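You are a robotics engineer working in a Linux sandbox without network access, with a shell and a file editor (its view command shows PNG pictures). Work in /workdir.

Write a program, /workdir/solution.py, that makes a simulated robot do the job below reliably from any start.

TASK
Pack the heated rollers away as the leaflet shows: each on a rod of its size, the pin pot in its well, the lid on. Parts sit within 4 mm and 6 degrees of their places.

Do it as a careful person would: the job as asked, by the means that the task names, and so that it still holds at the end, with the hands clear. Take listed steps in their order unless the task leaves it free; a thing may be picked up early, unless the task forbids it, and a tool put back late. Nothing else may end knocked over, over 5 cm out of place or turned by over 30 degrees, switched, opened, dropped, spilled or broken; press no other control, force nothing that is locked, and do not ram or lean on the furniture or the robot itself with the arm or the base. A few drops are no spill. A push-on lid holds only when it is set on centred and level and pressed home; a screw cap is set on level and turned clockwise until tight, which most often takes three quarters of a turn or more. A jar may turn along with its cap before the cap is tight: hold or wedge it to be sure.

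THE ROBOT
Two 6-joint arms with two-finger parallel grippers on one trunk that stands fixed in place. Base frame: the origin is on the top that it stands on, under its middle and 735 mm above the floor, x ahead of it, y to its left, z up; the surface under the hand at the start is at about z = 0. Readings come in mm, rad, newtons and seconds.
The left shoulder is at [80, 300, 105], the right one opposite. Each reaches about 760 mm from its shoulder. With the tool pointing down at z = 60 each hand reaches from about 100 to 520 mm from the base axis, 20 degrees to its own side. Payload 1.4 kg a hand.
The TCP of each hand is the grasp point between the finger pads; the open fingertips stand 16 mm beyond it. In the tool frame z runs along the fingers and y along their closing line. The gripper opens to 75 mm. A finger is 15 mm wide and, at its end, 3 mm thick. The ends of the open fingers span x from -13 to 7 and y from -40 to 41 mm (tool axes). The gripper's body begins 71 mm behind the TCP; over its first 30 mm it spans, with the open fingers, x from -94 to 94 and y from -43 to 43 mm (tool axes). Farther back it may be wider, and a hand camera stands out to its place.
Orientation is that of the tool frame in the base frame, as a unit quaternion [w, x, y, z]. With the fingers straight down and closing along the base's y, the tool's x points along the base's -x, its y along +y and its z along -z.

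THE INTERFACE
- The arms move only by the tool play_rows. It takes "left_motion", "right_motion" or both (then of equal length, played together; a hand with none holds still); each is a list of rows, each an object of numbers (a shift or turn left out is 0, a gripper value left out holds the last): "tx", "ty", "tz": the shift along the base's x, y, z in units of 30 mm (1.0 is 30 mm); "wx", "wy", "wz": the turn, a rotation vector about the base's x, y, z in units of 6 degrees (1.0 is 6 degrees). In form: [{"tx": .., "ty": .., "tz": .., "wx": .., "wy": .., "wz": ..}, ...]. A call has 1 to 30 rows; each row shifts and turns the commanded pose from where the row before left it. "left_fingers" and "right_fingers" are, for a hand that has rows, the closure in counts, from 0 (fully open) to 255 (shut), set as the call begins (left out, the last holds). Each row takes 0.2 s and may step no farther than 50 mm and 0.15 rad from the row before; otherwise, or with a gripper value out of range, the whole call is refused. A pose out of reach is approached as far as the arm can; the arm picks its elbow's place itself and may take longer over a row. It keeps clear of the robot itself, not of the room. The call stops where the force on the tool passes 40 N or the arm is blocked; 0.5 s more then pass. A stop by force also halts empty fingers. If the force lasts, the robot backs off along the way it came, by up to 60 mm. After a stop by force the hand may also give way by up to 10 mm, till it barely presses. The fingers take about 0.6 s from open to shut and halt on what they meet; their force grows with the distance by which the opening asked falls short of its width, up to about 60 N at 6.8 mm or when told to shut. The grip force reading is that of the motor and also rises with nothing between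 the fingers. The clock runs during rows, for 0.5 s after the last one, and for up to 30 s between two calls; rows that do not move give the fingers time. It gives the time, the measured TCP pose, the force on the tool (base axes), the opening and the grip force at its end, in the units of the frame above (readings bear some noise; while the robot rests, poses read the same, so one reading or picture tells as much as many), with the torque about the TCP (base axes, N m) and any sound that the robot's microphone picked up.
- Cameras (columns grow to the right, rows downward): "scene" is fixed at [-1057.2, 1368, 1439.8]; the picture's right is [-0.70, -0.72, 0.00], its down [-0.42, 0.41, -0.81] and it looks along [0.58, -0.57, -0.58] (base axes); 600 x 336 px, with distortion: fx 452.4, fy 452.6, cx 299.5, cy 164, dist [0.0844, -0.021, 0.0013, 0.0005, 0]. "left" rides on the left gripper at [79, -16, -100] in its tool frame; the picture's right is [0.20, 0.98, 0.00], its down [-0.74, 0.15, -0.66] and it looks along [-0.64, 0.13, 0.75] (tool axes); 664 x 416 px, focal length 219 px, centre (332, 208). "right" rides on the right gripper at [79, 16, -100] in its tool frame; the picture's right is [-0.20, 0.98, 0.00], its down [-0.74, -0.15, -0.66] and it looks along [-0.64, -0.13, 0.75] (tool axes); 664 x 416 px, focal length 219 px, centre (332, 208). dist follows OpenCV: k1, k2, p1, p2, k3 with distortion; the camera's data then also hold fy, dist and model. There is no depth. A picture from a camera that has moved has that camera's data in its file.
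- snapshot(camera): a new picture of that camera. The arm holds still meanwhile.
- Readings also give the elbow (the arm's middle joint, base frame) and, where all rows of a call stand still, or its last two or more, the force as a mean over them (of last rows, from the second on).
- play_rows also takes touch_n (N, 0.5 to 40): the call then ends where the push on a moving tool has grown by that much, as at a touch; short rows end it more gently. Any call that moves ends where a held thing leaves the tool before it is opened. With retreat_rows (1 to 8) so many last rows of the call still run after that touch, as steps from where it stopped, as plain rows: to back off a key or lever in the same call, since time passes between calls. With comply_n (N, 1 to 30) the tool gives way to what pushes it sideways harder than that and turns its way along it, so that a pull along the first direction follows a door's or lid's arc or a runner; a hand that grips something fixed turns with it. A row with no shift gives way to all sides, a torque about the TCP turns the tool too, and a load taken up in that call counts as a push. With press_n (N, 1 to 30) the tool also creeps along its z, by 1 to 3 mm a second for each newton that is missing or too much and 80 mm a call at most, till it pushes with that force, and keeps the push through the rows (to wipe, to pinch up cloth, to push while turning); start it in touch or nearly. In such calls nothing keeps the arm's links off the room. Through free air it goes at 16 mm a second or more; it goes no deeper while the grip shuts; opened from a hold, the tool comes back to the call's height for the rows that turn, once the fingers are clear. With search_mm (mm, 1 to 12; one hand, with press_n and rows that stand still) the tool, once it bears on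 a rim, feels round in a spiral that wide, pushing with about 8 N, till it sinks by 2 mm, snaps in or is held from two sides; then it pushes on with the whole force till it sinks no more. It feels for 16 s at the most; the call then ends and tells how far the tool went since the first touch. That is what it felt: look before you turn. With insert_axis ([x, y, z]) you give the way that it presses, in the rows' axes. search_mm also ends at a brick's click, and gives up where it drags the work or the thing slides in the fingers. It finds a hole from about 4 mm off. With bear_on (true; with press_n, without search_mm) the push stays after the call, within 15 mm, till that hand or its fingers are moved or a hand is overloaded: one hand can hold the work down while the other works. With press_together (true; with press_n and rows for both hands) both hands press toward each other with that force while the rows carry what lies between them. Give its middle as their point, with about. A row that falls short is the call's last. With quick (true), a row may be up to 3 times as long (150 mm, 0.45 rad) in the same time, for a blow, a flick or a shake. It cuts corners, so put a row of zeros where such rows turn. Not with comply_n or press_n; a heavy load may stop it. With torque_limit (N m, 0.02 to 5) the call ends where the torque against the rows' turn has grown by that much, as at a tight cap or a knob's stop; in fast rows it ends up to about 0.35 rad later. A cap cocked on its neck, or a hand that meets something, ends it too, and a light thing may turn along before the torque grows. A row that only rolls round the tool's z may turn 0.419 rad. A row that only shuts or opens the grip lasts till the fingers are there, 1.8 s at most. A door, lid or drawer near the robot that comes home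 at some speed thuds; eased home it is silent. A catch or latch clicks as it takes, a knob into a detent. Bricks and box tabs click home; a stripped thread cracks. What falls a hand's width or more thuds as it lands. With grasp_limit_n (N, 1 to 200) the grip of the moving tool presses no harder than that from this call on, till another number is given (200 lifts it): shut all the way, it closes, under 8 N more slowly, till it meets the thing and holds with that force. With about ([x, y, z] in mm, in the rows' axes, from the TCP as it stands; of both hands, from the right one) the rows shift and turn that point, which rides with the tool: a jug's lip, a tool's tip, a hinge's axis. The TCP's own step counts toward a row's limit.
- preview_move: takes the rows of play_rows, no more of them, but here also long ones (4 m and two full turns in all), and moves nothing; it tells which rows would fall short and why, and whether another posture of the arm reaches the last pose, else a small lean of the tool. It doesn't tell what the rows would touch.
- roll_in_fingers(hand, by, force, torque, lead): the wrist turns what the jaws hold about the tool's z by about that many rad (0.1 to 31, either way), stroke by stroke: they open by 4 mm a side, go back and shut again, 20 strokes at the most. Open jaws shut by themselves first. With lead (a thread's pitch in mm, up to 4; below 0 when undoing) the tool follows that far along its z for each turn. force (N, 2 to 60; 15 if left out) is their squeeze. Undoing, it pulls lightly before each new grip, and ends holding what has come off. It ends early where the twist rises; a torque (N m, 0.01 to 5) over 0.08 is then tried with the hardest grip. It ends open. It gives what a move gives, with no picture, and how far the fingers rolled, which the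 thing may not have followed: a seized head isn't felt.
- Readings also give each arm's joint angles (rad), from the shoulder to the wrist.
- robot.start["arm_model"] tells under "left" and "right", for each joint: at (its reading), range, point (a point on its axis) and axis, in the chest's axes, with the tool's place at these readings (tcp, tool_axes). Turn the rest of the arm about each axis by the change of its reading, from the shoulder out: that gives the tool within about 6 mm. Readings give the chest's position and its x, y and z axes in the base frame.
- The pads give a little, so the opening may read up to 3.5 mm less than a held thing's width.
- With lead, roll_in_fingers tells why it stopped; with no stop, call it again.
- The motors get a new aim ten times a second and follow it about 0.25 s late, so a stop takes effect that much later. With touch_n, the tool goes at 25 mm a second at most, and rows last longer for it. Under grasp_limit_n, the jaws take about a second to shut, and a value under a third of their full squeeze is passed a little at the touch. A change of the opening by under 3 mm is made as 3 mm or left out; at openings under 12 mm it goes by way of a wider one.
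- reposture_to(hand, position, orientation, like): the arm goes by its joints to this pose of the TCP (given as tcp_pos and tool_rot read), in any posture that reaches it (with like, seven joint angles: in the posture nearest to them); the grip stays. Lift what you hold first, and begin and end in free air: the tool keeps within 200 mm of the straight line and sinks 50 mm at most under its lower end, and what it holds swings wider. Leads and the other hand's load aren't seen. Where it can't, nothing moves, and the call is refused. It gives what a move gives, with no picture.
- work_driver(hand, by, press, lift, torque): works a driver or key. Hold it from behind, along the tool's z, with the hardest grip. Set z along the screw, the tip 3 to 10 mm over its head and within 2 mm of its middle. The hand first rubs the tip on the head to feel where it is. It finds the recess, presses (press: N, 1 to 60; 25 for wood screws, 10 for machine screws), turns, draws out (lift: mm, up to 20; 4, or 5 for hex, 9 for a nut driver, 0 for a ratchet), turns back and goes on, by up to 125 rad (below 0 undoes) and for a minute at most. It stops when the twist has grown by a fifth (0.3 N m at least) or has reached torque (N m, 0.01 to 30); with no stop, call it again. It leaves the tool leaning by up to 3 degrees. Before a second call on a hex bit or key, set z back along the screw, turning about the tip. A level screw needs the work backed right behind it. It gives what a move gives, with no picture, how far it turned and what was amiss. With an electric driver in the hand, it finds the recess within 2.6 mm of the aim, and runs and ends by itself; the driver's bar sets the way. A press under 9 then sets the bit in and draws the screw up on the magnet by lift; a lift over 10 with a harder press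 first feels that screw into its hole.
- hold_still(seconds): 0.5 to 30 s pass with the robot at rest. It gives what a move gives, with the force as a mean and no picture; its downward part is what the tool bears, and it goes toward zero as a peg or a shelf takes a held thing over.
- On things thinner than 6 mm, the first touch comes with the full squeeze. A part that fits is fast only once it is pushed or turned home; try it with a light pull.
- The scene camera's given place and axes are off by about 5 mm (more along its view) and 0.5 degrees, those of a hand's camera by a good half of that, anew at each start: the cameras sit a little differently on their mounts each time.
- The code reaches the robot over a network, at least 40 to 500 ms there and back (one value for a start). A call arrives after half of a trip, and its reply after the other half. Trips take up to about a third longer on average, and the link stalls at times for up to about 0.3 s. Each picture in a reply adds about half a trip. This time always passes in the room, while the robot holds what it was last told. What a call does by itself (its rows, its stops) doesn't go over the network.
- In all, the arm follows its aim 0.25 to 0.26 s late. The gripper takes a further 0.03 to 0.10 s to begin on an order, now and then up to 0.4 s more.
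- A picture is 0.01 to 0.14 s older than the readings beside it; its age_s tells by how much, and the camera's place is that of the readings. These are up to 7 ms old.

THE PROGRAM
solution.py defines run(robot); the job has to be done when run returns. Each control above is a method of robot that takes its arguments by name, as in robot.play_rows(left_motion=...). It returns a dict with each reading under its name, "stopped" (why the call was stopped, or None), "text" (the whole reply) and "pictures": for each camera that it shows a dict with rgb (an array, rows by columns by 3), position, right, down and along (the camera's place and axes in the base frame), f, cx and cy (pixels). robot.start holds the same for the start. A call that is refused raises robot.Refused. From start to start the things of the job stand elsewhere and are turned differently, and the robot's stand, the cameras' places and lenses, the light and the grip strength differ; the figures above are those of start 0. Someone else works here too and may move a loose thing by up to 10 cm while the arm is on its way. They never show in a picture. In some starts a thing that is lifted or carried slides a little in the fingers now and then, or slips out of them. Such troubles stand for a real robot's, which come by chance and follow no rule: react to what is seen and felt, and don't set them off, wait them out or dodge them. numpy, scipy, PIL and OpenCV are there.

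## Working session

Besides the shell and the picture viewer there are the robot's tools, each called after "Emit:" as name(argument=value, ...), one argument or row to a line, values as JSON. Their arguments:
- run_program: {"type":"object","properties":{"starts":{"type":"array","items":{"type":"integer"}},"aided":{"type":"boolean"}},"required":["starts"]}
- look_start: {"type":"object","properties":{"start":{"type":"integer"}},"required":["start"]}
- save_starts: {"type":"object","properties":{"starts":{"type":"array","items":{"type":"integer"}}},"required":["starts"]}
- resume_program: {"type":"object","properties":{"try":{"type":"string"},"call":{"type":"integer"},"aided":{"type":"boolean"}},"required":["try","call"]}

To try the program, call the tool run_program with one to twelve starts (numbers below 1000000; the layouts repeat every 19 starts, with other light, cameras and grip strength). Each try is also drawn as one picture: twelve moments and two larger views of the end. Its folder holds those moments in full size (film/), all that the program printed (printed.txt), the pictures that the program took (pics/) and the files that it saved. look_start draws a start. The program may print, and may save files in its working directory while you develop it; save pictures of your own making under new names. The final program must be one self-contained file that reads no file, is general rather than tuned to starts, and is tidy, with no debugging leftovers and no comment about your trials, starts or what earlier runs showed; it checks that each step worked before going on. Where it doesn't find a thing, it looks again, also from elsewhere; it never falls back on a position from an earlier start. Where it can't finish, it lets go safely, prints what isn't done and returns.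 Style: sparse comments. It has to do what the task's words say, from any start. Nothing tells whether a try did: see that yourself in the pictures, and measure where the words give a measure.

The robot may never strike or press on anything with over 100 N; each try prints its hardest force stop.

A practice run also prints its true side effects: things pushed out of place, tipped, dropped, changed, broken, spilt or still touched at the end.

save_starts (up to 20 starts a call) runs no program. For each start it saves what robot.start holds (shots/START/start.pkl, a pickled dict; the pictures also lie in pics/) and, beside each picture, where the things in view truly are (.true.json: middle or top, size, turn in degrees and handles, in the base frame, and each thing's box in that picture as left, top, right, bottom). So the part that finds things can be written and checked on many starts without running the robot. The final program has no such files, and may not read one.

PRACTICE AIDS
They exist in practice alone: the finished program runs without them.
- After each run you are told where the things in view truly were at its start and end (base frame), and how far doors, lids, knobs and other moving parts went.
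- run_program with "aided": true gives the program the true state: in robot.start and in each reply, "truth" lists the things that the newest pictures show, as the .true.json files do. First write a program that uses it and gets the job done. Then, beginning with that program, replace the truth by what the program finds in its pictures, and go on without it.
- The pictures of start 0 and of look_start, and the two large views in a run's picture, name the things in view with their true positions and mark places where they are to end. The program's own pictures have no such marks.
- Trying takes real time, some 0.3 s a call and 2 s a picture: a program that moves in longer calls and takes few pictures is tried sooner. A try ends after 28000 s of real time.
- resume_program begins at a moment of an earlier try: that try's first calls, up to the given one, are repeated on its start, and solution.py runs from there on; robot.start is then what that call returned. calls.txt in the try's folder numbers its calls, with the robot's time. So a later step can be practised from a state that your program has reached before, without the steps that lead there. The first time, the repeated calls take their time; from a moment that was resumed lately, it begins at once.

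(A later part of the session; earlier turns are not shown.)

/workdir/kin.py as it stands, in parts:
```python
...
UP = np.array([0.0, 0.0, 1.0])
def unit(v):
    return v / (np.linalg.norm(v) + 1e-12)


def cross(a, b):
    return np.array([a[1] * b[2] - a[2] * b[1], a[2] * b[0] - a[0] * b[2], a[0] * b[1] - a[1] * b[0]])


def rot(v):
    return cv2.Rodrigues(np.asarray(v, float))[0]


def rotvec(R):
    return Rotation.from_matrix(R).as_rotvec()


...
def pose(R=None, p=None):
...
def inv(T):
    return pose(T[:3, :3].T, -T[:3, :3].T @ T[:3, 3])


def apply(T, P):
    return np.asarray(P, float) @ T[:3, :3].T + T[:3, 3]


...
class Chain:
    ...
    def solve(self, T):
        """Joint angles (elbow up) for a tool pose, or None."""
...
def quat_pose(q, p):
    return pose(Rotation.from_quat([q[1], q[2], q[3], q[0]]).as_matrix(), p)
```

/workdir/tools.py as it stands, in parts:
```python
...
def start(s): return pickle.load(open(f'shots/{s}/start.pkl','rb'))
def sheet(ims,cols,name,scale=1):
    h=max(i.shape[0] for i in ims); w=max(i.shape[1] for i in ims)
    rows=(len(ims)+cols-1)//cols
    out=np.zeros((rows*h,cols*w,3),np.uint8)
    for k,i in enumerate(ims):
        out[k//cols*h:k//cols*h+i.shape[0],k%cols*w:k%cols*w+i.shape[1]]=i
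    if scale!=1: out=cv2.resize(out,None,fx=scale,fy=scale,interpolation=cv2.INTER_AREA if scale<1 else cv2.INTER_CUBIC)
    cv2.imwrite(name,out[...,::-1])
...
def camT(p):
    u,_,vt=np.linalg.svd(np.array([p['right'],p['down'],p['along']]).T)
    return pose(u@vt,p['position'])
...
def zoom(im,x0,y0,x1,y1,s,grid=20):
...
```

View /workdir/v/a.png

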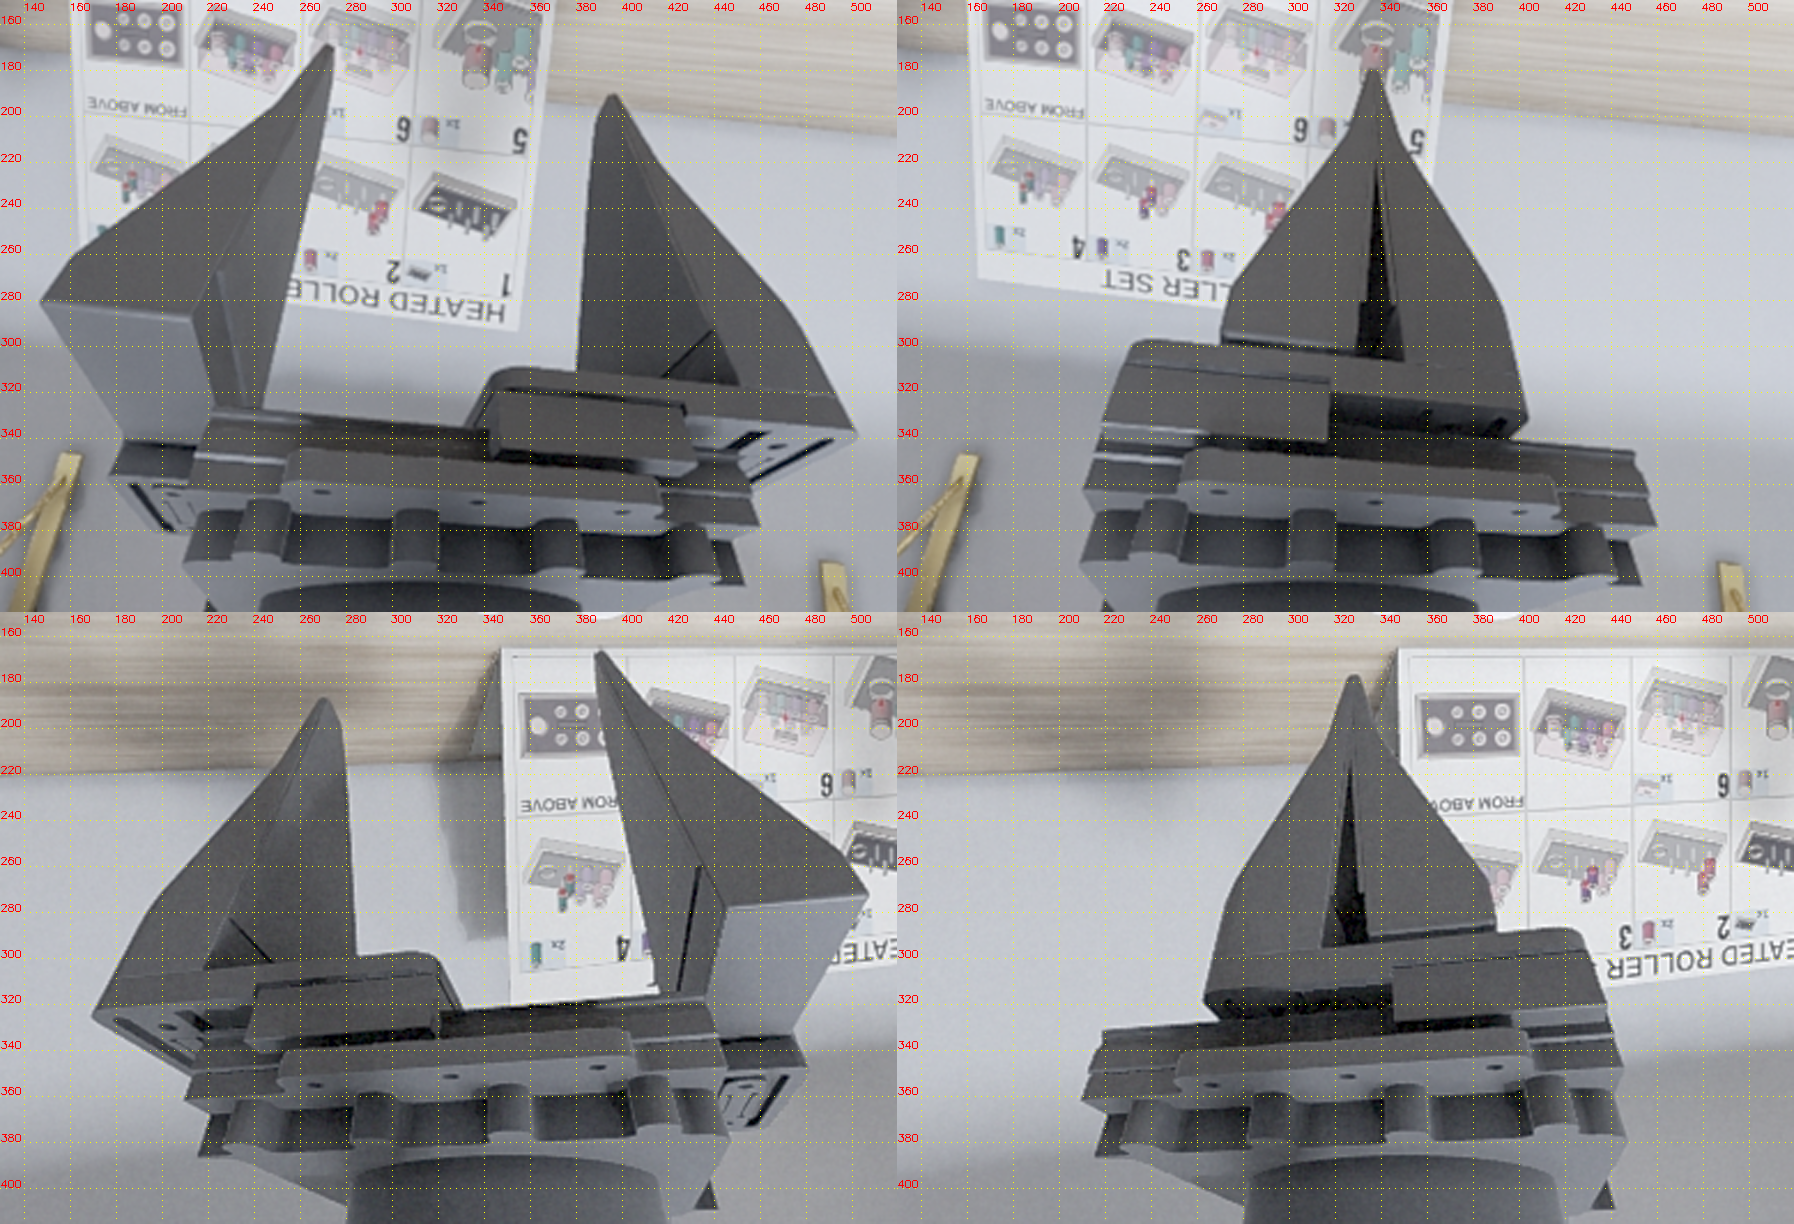

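View /workdir/v/b.png

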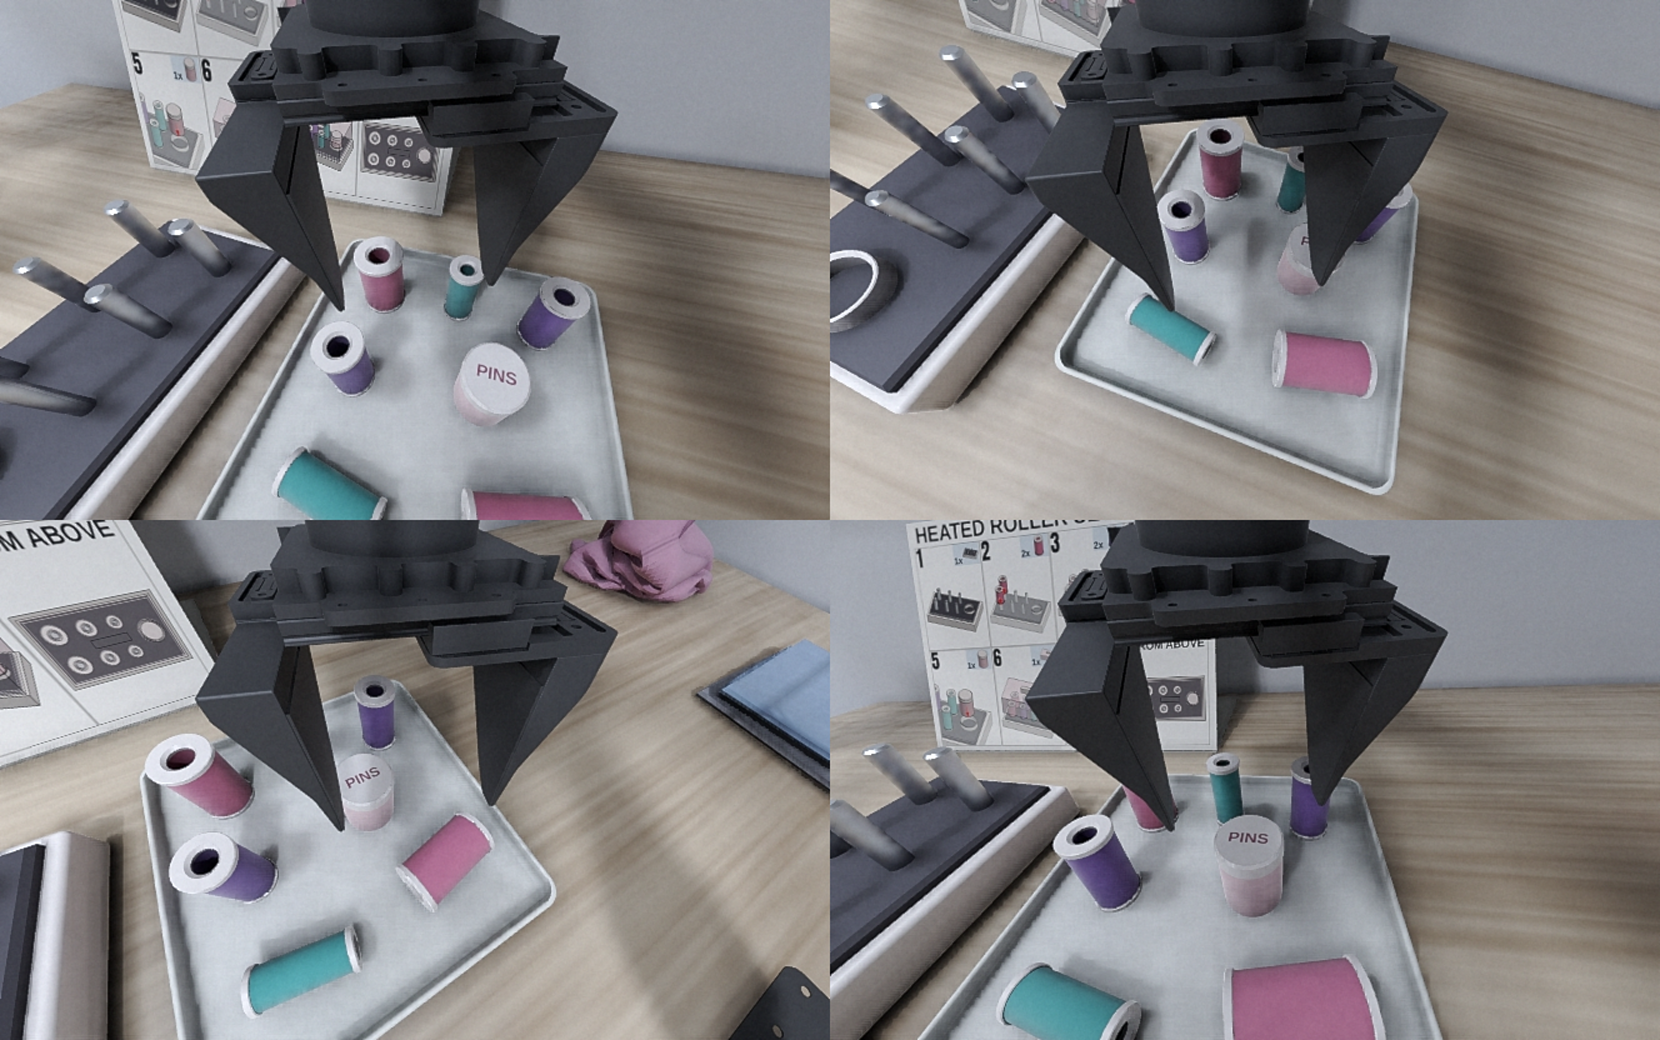

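```bash
cd /workdir; python3 -c "
from tools import *
L=pickle.load(open('runs/004_start4/log.pkl','rb'))
def tri(i,uv1,uv2,sgn):
    M=inv(L[i]['T'])@camT(L[i]['pic'])
    A=np.zeros((3,3));b=np.zeros(3)
    for uv,w in ((uv1,75.1),(uv2,0)):
        d=unit(M[:3,:3]@[(uv[0]-332)/219.2,(uv[1]-208)/219.2,1]);o=M[:3,3]-[0,sgn*w/2,0]
        P=np.eye(3)-np.outer(d,d);A+=P;b+=P@o
    return np.linalg.solve(A,b).round(1)
print('R tipB',tri(24,(387,166),(328,177),1),'tipA',tri(24,(266,187),(328,177),-1))
print('L tipB',tri(17,(272,168),(336,179),-1),'tipA',tri(17,(395,190),(336,179),1))
print('C1',tri(24,(503,273),(390,283),1),tri(17,(147,281),(270,296),-1))
print('C2',tri(24,(493,255),(386,263),1),tri(17,(160,261),(274,274),-1))
print('C3',tri(24,(442,278),(333,287),1),tri(17,(212,287),(331,301),-1))
print('D1',tri(24,(170,326),(263,319),-1),tri(17,(502,339),(401,332),1))
print('D2',tri(24,(198,272),(276,267),-1),tri(17,(475,284),(388,275),1))
print('D3',tri(24,(314,298),(425,287),-1),tri(17,(349,310),(236,298),1))
print('D4',tri(24,(229,283),(317,274),-1),tri(17,(439,293),(344,283),1))
ims={'left':[],'right':[]}
for s in range(19):
    st=start(s)
    for h in ims:
        T=quat_pose(st[h+'_tool_rot'],st[h+'_tcp_pos']); M=inv(T)@camT(st['pictures'][h])
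        if s<4: print(s,h,M[:3,3].round(1),M[:3,2].round(3),st['pictures'][h]['f'],'dist' in st['pictures'][h])
        ims[h].append(st['pictures'][h]['rgb'])
sheet([zoom(i,240,140,430,260,1.6) for i in ims['right'][:12]+ims['left'][:12]],6,'v/a.png')
for i in range(0,38,4): print((inv(L[i]['T'])@camT(L[i]['pic']))[:3,3].round(1),L[i]['pic']['age_s'])
"
```

```text
R tipB [ 3.8 -2.7 19.2] tipA [12.4 -0.6  5.8]
L tipB [7.8 2.1 9.5] tipA [7.5 2.2 9.6]
C1 [  3.5  21.2 -58.7] [  6.5 -21.  -64.4]
C2 [  5.   21.2 -51.8] [  6.7 -21.3 -56.8]
C3 [  6.5   0.8 -59.7] [  9.4  -1.  -65.6]
D1 [  5.1 -24.9 -67.3] [  7.7  22.5 -73. ]
D2 [  5.2 -24.5 -45. ] [  9.8  21.2 -53.5]
D3 [  7.5  31.7 -63.2] [  5.4 -31.4 -66.3]
D4 [  6.2  -5.7 -52.4] [  8.5   3.9 -58.4]
0 left [  77.4  -16.5 -100.5] [-0.643  0.132  0.754] 219.2 False
0 right [  79.5   15.7 -100.1] [-0.644 -0.133  0.754] 219.2 False
1 left [  78.8  -15.5 -100.5] [-0.643  0.131  0.754] 219.2 False
1 right [  78.2   15.9 -100.2] [-0.642 -0.134  0.755] 219.2 False
2 left [  77.7  -16.9 -100.6] [-0.643  0.134  0.754] 219.2 False
2 right [  79.4   16.6 -100.6] [-0.642 -0.134  0.755] 219.2 False
3 left [  77.9  -14.9 -100.5] [-0.643  0.132  0.755] 219.2 False
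3 right [  78.8   15.3 -100.3] [-0.641 -0.133  0.756] 219.2 False
[  79.2   15.9 -100.8] 0.03
[  79.6   15.5 -100.4] 0.033
[  78.9  -15.  -100.5] 0.043
[  80.1  -15.3 -100.8] 0.037
[  78.5  -14.6 -100. ] 0.043
[  78.2  -14.6 -100.5] 0.04
[  78.9   15.4 -100.5] 0.052
[  77.8  -15.8 -100.3] 0.031
[  79.2   15.2 -100.4] 0.053
[  79.2   15.1 -100.5] 0.044
```

View /workdir/v/a.png

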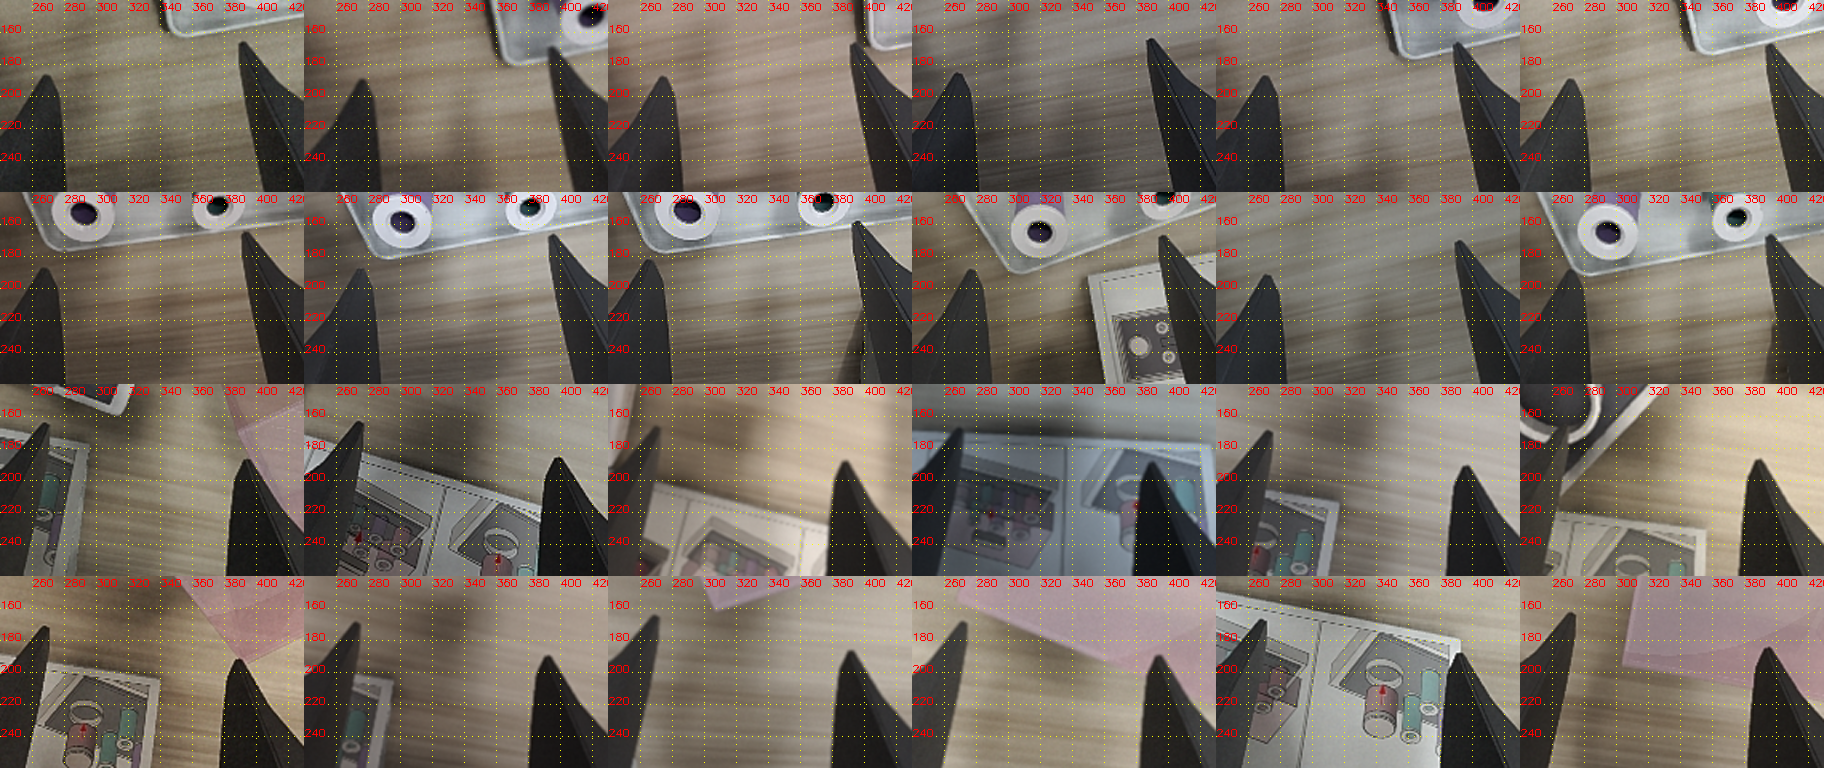

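```bash
cd /workdir; python3 -c "
from tools import *
L=pickle.load(open('runs/004_start4/log.pkl','rb'))
def onp(i,uv,ax,val):
    M=inv(L[i]['T'])@camT(L[i]['pic'])
    d=unit(M[:3,:3]@[(uv[0]-332)/219.2,(uv[1]-208)/219.2,1]);o=M[:3,3]
    return (o+d*(val-o[ax])/d[ax]).round(1)
print('back edge R',[onp(24,u,1,-37.5) for u in [(266,187),(271,193),(275,205),(278,240),(282,297)]])
print('back edge L',[onp(17,u,1,37.5) for u in [(395,190),(390,196),(387,210),(384,250),(380,310)]])
print('outer R',[onp(24,u,0,7) for u in [(266,187),(261,193),(252,210),(198,272),(170,326),(389,166),(400,180),(414,195),(493,255),(503,273)]])
print('outer L',[onp(17,u,0,7) for u in [(395,190),(400,194),(418,222),(475,284),(502,339),(272,168),(258,184),(246,197),(160,261),(147,281)]])
print('body',[onp(24,u,0,7) for u in [(314,298),(282,297),(324,321),(411,315)]])
g=lambda i:(255*(L[i]['pic']['rgb']/255.)**0.55).astype(np.uint8)
sheet([zoom(g(25),220,190,400,350,4),zoom(g(26),220,200,400,350,4),zoom(g(1),440,200,664,416,3.2)],3,'v/a.png')
"
```

```text
back edge R [array([ 13.5, -37.5,   4.6]), array([  7.2, -37.5,   7. ]), array([ -0.7, -37.5,   4.7]), array([-14.5, -37.5, -12.3]), array([-34.3, -37.5, -38.6])]
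back edge L [array([10.2, 37.5,  5.1]), array([ 3.6, 37.5,  7.6]), array([-4.1, 37.5,  2.9]), array([-19.3,  37.5, -16.8]), array([-39.6,  37.5, -44.1])]
outer R [array([  7. , -42.8,  15. ]), array([  7. , -44.7,   9.1]), array([  7. , -46.1,  -6.6]), array([  7. , -60.7, -45.1]), array([  7. , -60.6, -67.8]), array([ 7. , 35.2, 13.9]), array([ 7. , 37.9, -1.8]), array([  7. ,  41.3, -15.9]), array([  7. ,  57.3, -54.1]), array([  7. ,  56.7, -61. ])]
outer L [array([ 7., 40., 10.]), array([ 7. , 42.4,  6.6]), array([  7. ,  46.8, -16.9]), array([  7. ,  62. , -51.3]), array([  7. ,  60.9, -72.5]), array([  7. , -35.6,  10.7]), array([  7. , -39.3,  -6.6]), array([  7. , -42. , -18.2]), array([  7. , -58.6, -56.9]), array([  7. , -58.3, -64.2])]
body [array([  7. ,  -6. , -62.8]), array([  7. , -18.2, -61.2]), array([  7. ,  -2.2, -70.9]), array([  7. ,  25.1, -71.4])]
```

View /workdir/v/a.png

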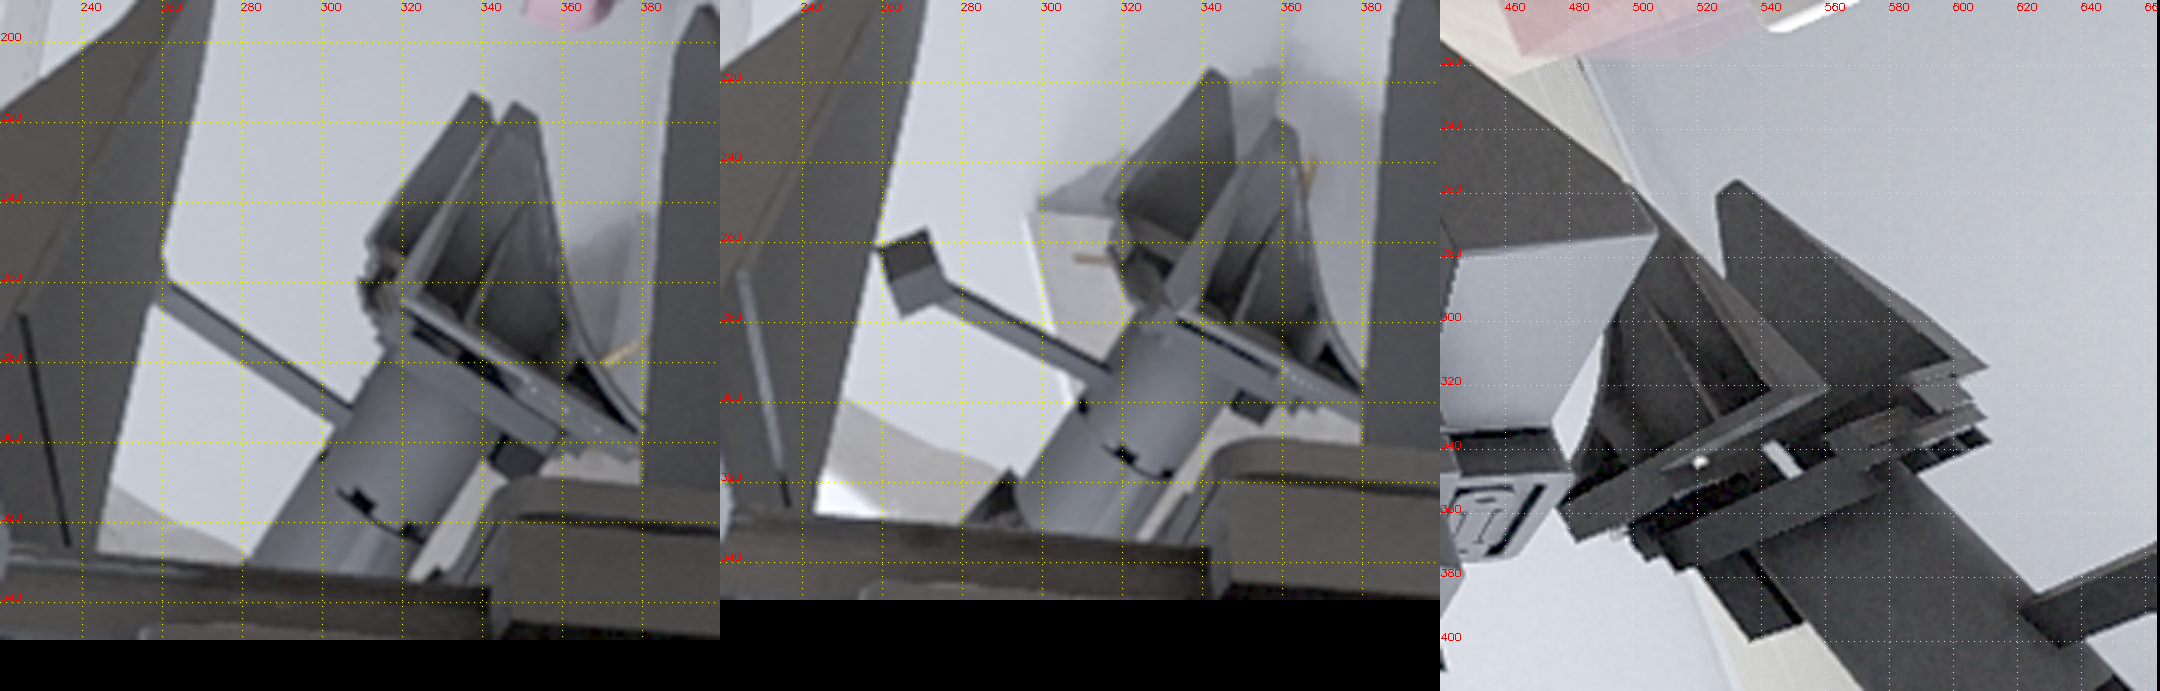

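```bash
cd /workdir; cat > vis.py <<'E'
from kin import *
from collections import namedtuple
#--

# ---------------------------------------------------------------- pictures

# Corners of a finger in the tool frame; y counts outward from its pad.
FINGER = np.array([[7, 0, 11], [7, 3, 11], [-6, 0, 9], [-6, 3, 9], [7, 7, -17], [7, 22, -52],
                   [7, 24, -72], [7, 0, -72], [-42, 0, -44], [-60, 0, -72], [-60, 24, -72]], float)
PALM = np.array([[x, y, z] for x in (8, -94) for y in (-48, 48) for z in (-61, -100)], float)

Drum = namedtuple('Drum', 'middle axis radius half')


def moved(T, drum):
    return drum._replace(middle=apply(T, drum.middle), axis=T[:3, :3] @ drum.axis)


def hidden(eye, P, drums):
    """Which of the points P lie behind one of the cylinders, seen from the eye."""
    out = np.zeros(len(P), bool)
    ray = P - eye
    end = 1 - 0.8 / np.linalg.norm(ray, axis=1)
    for middle, axis, radius, half in drums:
        o = eye - middle
        oz, dz = o @ axis, ray @ axis + 1e-9
        o, d = o - oz * axis, ray - np.outer(dz, axis)
        a, b = (d * d).sum(1) + 1e-9, d @ o
        disc = b * b - a * (o @ o - radius * radius)
        root = np.sqrt(np.maximum(disc, 0))
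        t1, t2 = (-half - oz) / dz, (half - oz) / dz
        near = np.maximum(np.maximum((-b - root) / a, np.minimum(t1, t2)), 0)
        far = np.minimum(np.minimum((-b + root) / a, np.maximum(t1, t2)), end)
        out |= (disc > 0) & (near < far)
    return out


class View:
    """A hand camera's picture with the pose that the camera is believed to have."""

    def __init__(self, picture, tool, mount, width):
        self.rgb = np.asarray(picture['rgb'])
        self.f, self.centre = picture['f'], np.array([picture['cx'], picture['cy']]) - 0.5
        self.lab = cv2.cvtColor(self.rgb.astype(np.float32) / 255, cv2.COLOR_RGB2Lab)
        self.smooth = cv2.GaussianBlur(self.lab, (0, 0), 0.7)
        self.mount, self.width = mount, width
        self.place(tool)
        self.maps = {}
        blind = np.zeros(self.rgb.shape[:2], np.uint8)
        for hull in [PALM] + [(FINGER + [0, width / 2, 0]) * [1, s, 1] for s in (1, -1)]:
            corners = self.pixels(apply(tool, hull))
            cv2.fillConvexPoly(blind, cv2.convexHull(np.round(corners).astype(np.int32)), 1)
        self.blind = cv2.dilate(blind, cv2.getStructuringElement(cv2.MORPH_ELLIPSE, (9, 9))) > 0

    def place(self, tool):
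        self.tool = tool
        self.T = tool @ self.mount
        self.eye, self.back = self.T[:3, 3], inv(self.T)

    def pixels(self, P):
        c = apply(self.back, P)
        return c[..., :2] / np.maximum(c[..., 2:], 1.0) * self.f + self.centre

    def rays(self, uv):
        uv = (np.asarray(uv, float) - self.centre) / self.f
        return np.concatenate([uv, np.ones_like(uv[..., :1])], -1) @ self.T[:3, :3].T

    def on_plane(self, uv, z):
        d = self.rays(uv)
        return self.eye + d * ((z - self.eye[2]) / np.minimum(d[..., 2:], -1e-3))

    def shows(self, uv, border=3):
        h, w = self.blind.shape
        u, v = np.round(uv).astype(int).T
        inside = (u >= border) & (u < w - border) & (v >= border) & (v < h - border)
        return inside & ~self.blind[v.clip(0, h - 1), u.clip(0, w - 1)]

    def sample(self, uv):
        uv = uv.astype(np.float32)
        return cv2.remap(self.smooth, uv[..., 0], uv[..., 1], cv2.INTER_LINEAR, borderMode=cv2.BORDER_REPLICATE)

    def edge_map(self, key, sector):
        """How near each (half-size) pixel is to an edge of this colouring that faces this way."""
        if (key, sector) not in self.maps:
            if 'slope' not in self.maps:
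                small = cv2.resize(self.smooth, None, fx=0.5, fy=0.5, interpolation=cv2.INTER_AREA)
                self.maps['slope'] = [cv2.Sobel(small, -1, *d, scale=-1 / 12) for d in ((1, 0), (0, 1))]
            gx, gy = self.maps['slope']
            c, s = math.cos(sector * math.pi / 6), math.sin(sector * math.pi / 6)
            across = response(gx * c + gy * s, np.array(key, np.float32))
            along = np.linalg.norm(gy * c - gx * s, axis=-1)
            m = saturate(across - along).astype(np.float32)
            m[self.blind[::2, ::2]] = 0
            self.maps[key, sector] = cv2.GaussianBlur(cv2.dilate(m, np.ones((3, 3))), (0, 0), 1.2)
        return self.maps[key, sector]


def response(fall, key):
    """Strength of an edge: the fall of L, a, b across it, weighed by key; key[3] weighs any change."""
    return (fall * key[..., :3]).sum(-1) + key[..., 3] * np.sqrt((fall * fall).sum(-1))


def saturate(strength):
    strength = np.maximum(strength, 0) ** 2
    return strength / (strength + 4.0)


BRIGHT, DARK, ANY = (1, 0, 0, 0), (-1, 0, 0, 0), (0, 0, 0, 1)


class Outline:
    """Points on a thing's edges: place, tangent, outward side, colouring inside, weight, tag."""

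    def __init__(self):
        self.rows = []

    def add(self, P, tangent, side, key, weight, tag):
        rest = [np.broadcast_to(np.asarray(v, float), (len(P), np.size(v) if np.ndim(v) < 2 else 3))
                for v in (tangent, side, key, weight, tag)]
        self.rows.append(np.hstack([P] + rest))

    def line(self, a, b, side, key, step=4.0, weight=1.0, tag=0):
        a, b = np.asarray(a, float), np.asarray(b, float)
        n = max(2, int(np.linalg.norm(b - a) / step))
        self.add(a + np.outer((np.arange(n) + 0.5) / n, b - a), unit(b - a), side, key, weight, tag)

    def circle(self, middle, radius, key, eye=None, part=0, sign=1, n=24, weight=1.0, tag=0):
        """A level circle; part 1 keeps the arc that faces the eye, -1 the other one."""
        a = np.arange(n) * (2 * math.pi / n)
        out = np.stack([np.cos(a), np.sin(a), 0 * a], 1)
        if part:
            to_eye = (eye - middle) * [1, 1, 0]
            out = out[part * (out @ to_eye - radius) > 0.1 * np.linalg.norm(to_eye)]
        self.add(middle + radius * out, out[:, [1, 0, 2]] * [-1, 1, 0], sign * out, key, weight, tag)

    def flanks(self, x, y, low, high, radius, key, eye, step=3.0, weight=1.0, tag=0):
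        """The two contour lines of an upright cylinder."""
        far = math.hypot(eye[0] - x, eye[1] - y)
        if far > radius * 1.2:
            for s in (1, -1):
                a = math.atan2(eye[1] - y, eye[0] - x) + s * math.acos(radius / far)
                out = np.array([math.cos(a), math.sin(a), 0])
                self.line(radius * out + [x, y, low], radius * out + [x, y, high], out, key, step, weight, tag)

    def table(self, eye, own=()):
        rows = np.vstack(self.rows)
        return rows[~hidden(eye, rows[:, :3], own)]


def twisted(T, x, about):
    """T turned by x[3:] about a point and shifted by x[:3]."""
    R = rot(x[3:])
    return pose(R, about - R @ about + x[:3]) @ T


def twist_between(A, B, about):
    D = B @ inv(A)
    return np.concatenate([apply(D, about) - about, rotvec(D[:3, :3])])


def carry(frm, to):
    """Turns a twist about one point into the same twist about another."""
    M = np.eye(6)
    x, y, z = to - frm
    M[:3, 3:] = [[0, z, -y], [-z, 0, x], [y, -x, 0]]
    return M


def spread(shift, turn, about=None, middle=None):
    """Covariance of a twist about `middle`, from spreads (mm, degrees) of one about `about`."""
    C = np.diag(np.concatenate([np.broadcast_to(shift, 3), np.radians(np.broadcast_to(turn, 3))]) ** 2)
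    M = np.eye(6) if about is None else carry(about, middle)
    return M @ C @ M.T


class Traced:
    """An outline laid over a picture."""

    def __init__(self, view, shape, T, drums):
        rows = shape(apply(inv(T), view.eye))
        P = apply(T, rows[:, :3])
        uv = view.pixels(P)
        along = view.pixels(P + rows[:, 3:6] @ T[:3, :3].T * 0.1) - uv
        side = view.pixels(P + rows[:, 6:9] @ T[:3, :3].T * 0.1) - uv
        normal = along[:, ::-1] * [1, -1] / (np.linalg.norm(along, axis=1, keepdims=True) + 1e-9)
        normal *= np.where((normal * side).sum(1) < 0, -1, 1)[:, None]
        keep = view.shows(uv) & (apply(view.back, P)[:, 2] > 25) & ~hidden(view.eye, P, drums)
        self.share = keep.mean() if len(keep) else 0.0
        self.view, self.local, self.P, self.uv, self.normal = view, rows[keep, :3], P[keep], uv[keep], normal[keep]
        self.key, self.weight, self.tag = rows[keep, 9:13], rows[keep, 13], rows[keep, 14]

    def seek(self, reach):
        """The three strongest edges along each point's normal: their offsets and strengths."""
        steps = np.arange(-reach - 2, reach + 3)
        line = self.view.sample(self.uv[:, None] + steps[:, None] * self.normal[:, None])
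        r = response((line[:, :-2] - line[:, 2:]) / 2, self.key[:, None])
        before, at, after = r[:, :-2], r[:, 1:-1], r[:, 2:]
        peak = np.where((at > before) & (at >= after), at, 0)
        offset = steps[2:-2] + (0.5 * (before - after) / np.minimum(before - 2 * at + after, -1e-6)).clip(-1, 1)
        best = np.argsort(-peak, axis=1)[:, :3]
        peak = np.take_along_axis(peak, best, 1)
        self.offset = np.take_along_axis(offset, best, 1)
        self.strength = saturate(peak) * np.sqrt(np.maximum(peak, 0) / np.maximum(peak[:, :1], 1e-6))

    def slopes(self, about):
        """How far each point moves along its normal (pixels) per unit of a twist."""
        view = self.view
        c = apply(view.back, self.P)
        g = np.hstack([self.normal, -(self.normal * c[:, :2]).sum(1, keepdims=True) / c[:, 2:]])
        g = (g * view.f / c[:, 2:]) @ view.T[:3, :3].T
        return np.hstack([g, np.cross(self.P - about, g)])

    def match(self):
        return (self.strength * np.exp(-0.5 * (self.offset / 1.2) ** 2)).max(1)


Fit = namedtuple('Fit', 'T cov info score mass traced')
NO_FIT = Fit(None, None, None, 0.0, 0.0, None)


def refine(view, shape, T, prior, cov, drums=(), blur=3.0):
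    """Pull a pose onto the picture's edges; cov is the spread about `prior` (twist about its origin)."""
    about, stiff = prior[:3, 3], np.linalg.inv(cov)
    for sigma in [s for s in (5.0, 3.0, 2.0, 1.3) if s <= blur] + [0.9, 0.7]:
        traced = Traced(view, shape, T, drums)
        if len(traced.P) < 12:
            return NO_FIT
        traced.seek(int(2.5 * sigma + 1))
        J, away, x = traced.slopes(about), twist_between(prior, T, about), np.zeros(6)
        for _ in range(5):
            p = traced.strength * np.exp(-0.5 * ((traced.offset - (J @ x)[:, None]) / sigma) ** 2)
            total = p.sum(1) + 1e-9
            w = traced.weight * total / (total + 0.15) / (4.0 * sigma * sigma)
            info = (J.T * w) @ J
            x = np.linalg.solve(info + stiff, J.T @ (w * (p * traced.offset).sum(1) / total) - stiff @ away)
        T = twisted(T, x, about)
    traced = Traced(view, shape, T, drums)
    if len(traced.P) < 12:
        return NO_FIT
    traced.seek(3)
    mass = traced.match() @ traced.weight
    M = carry(T[:3, 3], about)
    return Fit(T, np.linalg.inv(M.T @ (info + stiff) @ M), M.T @ info @ M, mass / traced.weight.sum(), mass, traced)


def hunt(view, shape, prior, cov, drums=(), tries=2500, modes=4):
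    """Search the spread about a pose for the best match of an outline, then refine it."""
    traced = Traced(view, shape, prior, drums)
    if len(traced.P) < 12:
        return NO_FIT
    rng = np.random.default_rng(0)
    some = rng.permutation(len(traced.P))[:160]
    about, root = prior[:3, 3], np.linalg.cholesky(cov)
    sectors = np.round(np.arctan2(*traced.normal[some, ::-1].T) * 6 / math.pi).astype(int) % 12
    kinds = [(tuple(key), sector) for key, sector in zip(traced.key[some], sectors)]
    layers = sorted(set(kinds))
    maps = np.stack([view.edge_map(*kind) for kind in layers])
    layer = np.array([layers.index(kind) for kind in kinds])
    weight = traced.weight[some] / traced.weight[some].sum()

    def rate(z):
        x = z @ root.T
        P = (traced.P[some] - about) @ Rotation.from_rotvec(x[:, 3:]).as_matrix().transpose(0, 2, 1)
        uv = view.pixels(P + about + x[:, None, :3])
        u, v = ((uv + 0.5) / 2).astype(int).transpose(2, 0, 1)
        inside = (u >= 0) & (u < maps.shape[2]) & (v >= 0) & (v < maps.shape[1])
        value = maps[layer, v.clip(0, maps.shape[1] - 1), u.clip(0, maps.shape[2] - 1)] * inside
        return value @ weight - 0.004 * (z * z).sum(1), uv

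    z = rng.standard_normal((tries, 6)) * 1.15
    z[0] = 0
    for scale in (0.35, 0.15):
        best = z[np.argsort(-rate(z)[0])[:40]]
        z = np.vstack([best, np.repeat(best, 25, 0) + scale * rng.standard_normal((1000, 6))])
    value, uv = rate(z)
    picked = []
    for i in np.argsort(-value)[:500]:
        if len(picked) < modes and all(np.abs(uv[i] - uv[j]).mean() > 2.5 for j in picked):
            picked.append(i)
    fits = [refine(view, shape, twisted(prior, root @ z[i], about), prior, cov, drums) for i in picked]
    return max(fits, key=lambda fit: merit(fit, prior, cov))


def merit(fit, prior, cov):
    if fit.T is None:
        return -np.inf
    x = twist_between(prior, fit.T, prior[:3, 3])
    return fit.score * fit.mass ** 0.25 * math.exp(-0.004 * x @ np.linalg.solve(cov, x))
E
cat >> tools.py <<'E'
from vis import *
def nominal(hand):
    s=1 if hand=='right' else -1
    u,_,vt=np.linalg.svd(np.array([[-0.2035*s,0.979,0],[-0.739,-0.154*s,-0.656],[-0.642,-0.133*s,0.755]]).T)
    return pose(u@vt,[79,15.7*s,-100.3])
def mkview(l):
    M=nominal(l['hand']); return View(l['pic'],camT(l['pic'])@inv(M),M,l['width'])
def draw(view,fits,s=2,crop=None,flip=True,im=None):
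    im=cv2.resize(view.rgb,None,fx=s,fy=s,interpolation=cv2.INTER_CUBIC) if im is None else im
    pts=[]
    for f in fits:
        if f is None or f.T is None: continue
        m=f.traced.match()
        for uv,k in zip(f.traced.uv,m):
            cv2.circle(im,tuple(int(v) for v in (uv+.5)*s),1,(0,255,0) if k>.4 else (255,0,0),-1); pts.append(uv)
    if crop and pts:
        c=(np.min(pts,0)+np.max(pts,0))/2*s; w,h=crop
        x=int(np.clip(c[0]-w/2,0,im.shape[1]-w));y=int(np.clip(c[1]-h/2,0,im.shape[0]-h)); im=im[y:y+h,x:x+w]
    return np.ascontiguousarray(im[::-1,::-1]) if flip else im
E
cat > geo_h.py <<'E'
from tools import *
G=dict(px=114,py=63,pz=46,lz=40,x0=-84,x1=-27,x2=25,ry=31,r0=8.,r1=6.5,r2=5,top=96,ch=1.5,wx=82,ro=25.5,ri=22,wz=58)
def shape(eye,g=None,full=False):
    g=G if g is None else g
    o=Outline();own=[]
    for ax,s in ((0,1),(0,-1),(1,1),(1,-1)):
        n=np.zeros(3);n[ax]=s;t=np.array([n[1],n[0],0]);h=[g['px'],g['py']]
        near=eye@n>[G['px'],G['py']][ax]
        z=g['lz'] if near else g['pz']
        c=n*h[ax]+[0,0,z]
        e=t*([G['px'],G['py']][1-ax]-3)
        o.line(c-e,c+e,n,DARK,4)
        if near:
            c=n*h[ax]+[0,0,g['pz']]; o.line(c-e,c+e,n,BRIGHT,8,tag=3)
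    for k in range(3):
        for s in (1,-1):
            x,y,r=g['x%d'%k],s*g['ry'],g['r%d'%k]
            o.flanks(x,y,70,92,r,ANY,eye,3,tag=1)
            o.circle(np.array([x,y,g['top']-g['ch']]),r,ANY,eye,-1,n=16,tag=1) if 0 else None
            o.circle(np.array([x,y,g['top']]),r-g['ch'],ANY,n=16,tag=2)
            own.append(Drum(np.array([x,y,70.]),UP,r-.3,24))
    o.circle(np.array([g['wx'],0,g['wz']]),g['ro'],BRIGHT,n=48)
    o.circle(np.array([g['wx'],0,g['wz']]),g['ri'],BRIGHT,sign=-1,n=48)
    if full: return np.vstack(o.rows)
    return o.table(eye,own)
if __name__=='__main__':
    import time
    L=pickle.load(open('runs/004_start4/log.pkl','rb'))
    H=pose(rot([0,0,np.radians(176)]),[296,73,0])
    ims=[];fits=[]
    for l in [l for l in L if l['tag']=='heater']:
        v=mkview(l);t=time.time()
        f=hunt(v,shape,H,spread(6,3,v.tool[:3,3],H[:3,3]))
        D_=H@inv(f.T)
        print(l['hand'],round(f.score,2),round(f.mass),(apply(D_,v.tool[:3,3])-v.tool[:3,3]).round(1),np.degrees(v.tool[:3,:3].T@rotvec(D_[:3,:3])).round(1),l['q'].round(2),round(time.time()-t,2))
        ims.append(draw(v,[f],2,(600,400)));fits.append((v,f))
    sheet(ims[:9],3,'v/a.png')
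E
python3 geo_h.py
```

```text
right 0.66 217 [ -1.1 -12.3  -5.4] [-0.8  1.7  1.8] [1.01 0.5  0.9  1.3  1.57 0.  ] 0.19
right 0.74 156 [ -0.8 -11.2  -5.2] [-0.6  1.7  1.9] [0.92 0.78 0.56 1.36 1.57 0.  ] 0.18
right 0.65 265 [  0.  -13.4  -4.3] [-0.3  1.6  2. ] [1.13 0.51 1.08 1.31 1.56 0.  ] 0.24
right 0.63 180 [ -0.5 -15.1  -3.4] [-1.1  2.   2.1] [ 1.02  0.56  1.04  1.06  1.39 -0.33] 0.2
right 0.65 277 [-1.1 -9.4 -3. ] [0.1 1.7 1.9] [1.02 0.47 1.17 1.34 1.65 0.49] 0.2
right 0.63 94 [ 0.4 -7.8 -7.1] [0.  3.9 0.8] [1.   0.61 1.07 0.82 1.82 0.32] 0.16
right 0.6 185 [  4.1 -17.5  -2.8] [-1.1  2.   2.4] [ 1.23  0.63  0.97  1.24  1.4  -0.51] 0.24
left 0.75 174 [-3.2  4.2 -5.9] [ 0.4  0.7 -0.8] [0.87 0.28 1.11 1.4  1.56 0.  ] 0.16
left 0.71 242 [-3.7  2.6 -1.8] [ 1.   0.9 -0.9] [0.77 0.32 1.3  1.43 1.57 0.  ] 0.2
left 0.73 159 [-2.8  3.4 -4.2] [ 1.2  0.5 -0.8] [0.7  0.4  1.15 1.34 1.57 0.  ] 0.14
left 0.68 258 [-0.9  4.7 -3.2] [ 1.3  0.5 -1.2] [0.91 0.24 1.46 1.44 1.57 0.  ] 0.19
left 0.72 206 [-2.3  1.2 -4.9] [-0.7  1.7 -0.4] [0.87 0.41 1.21 1.36 1.62 0.32] 0.16
left 0.72 132 [-0.5  6.2 -4.3] [ 1.5  0.  -0.9] [ 0.86  0.6   0.96  1.42  1.5  -0.48] 0.17
left 0.69 219 [ 2.   2.5 -5.1] [-0.9  2.4 -1.2] [1.04 0.35 1.4  1.4  1.56 0.45] 0.2
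left 0.71 200 [-1.4  2.9 -1.4] [ 1.4  0.6 -1.3] [0.71 0.47 1.26 1.4  1.57 0.02] 0.19
```

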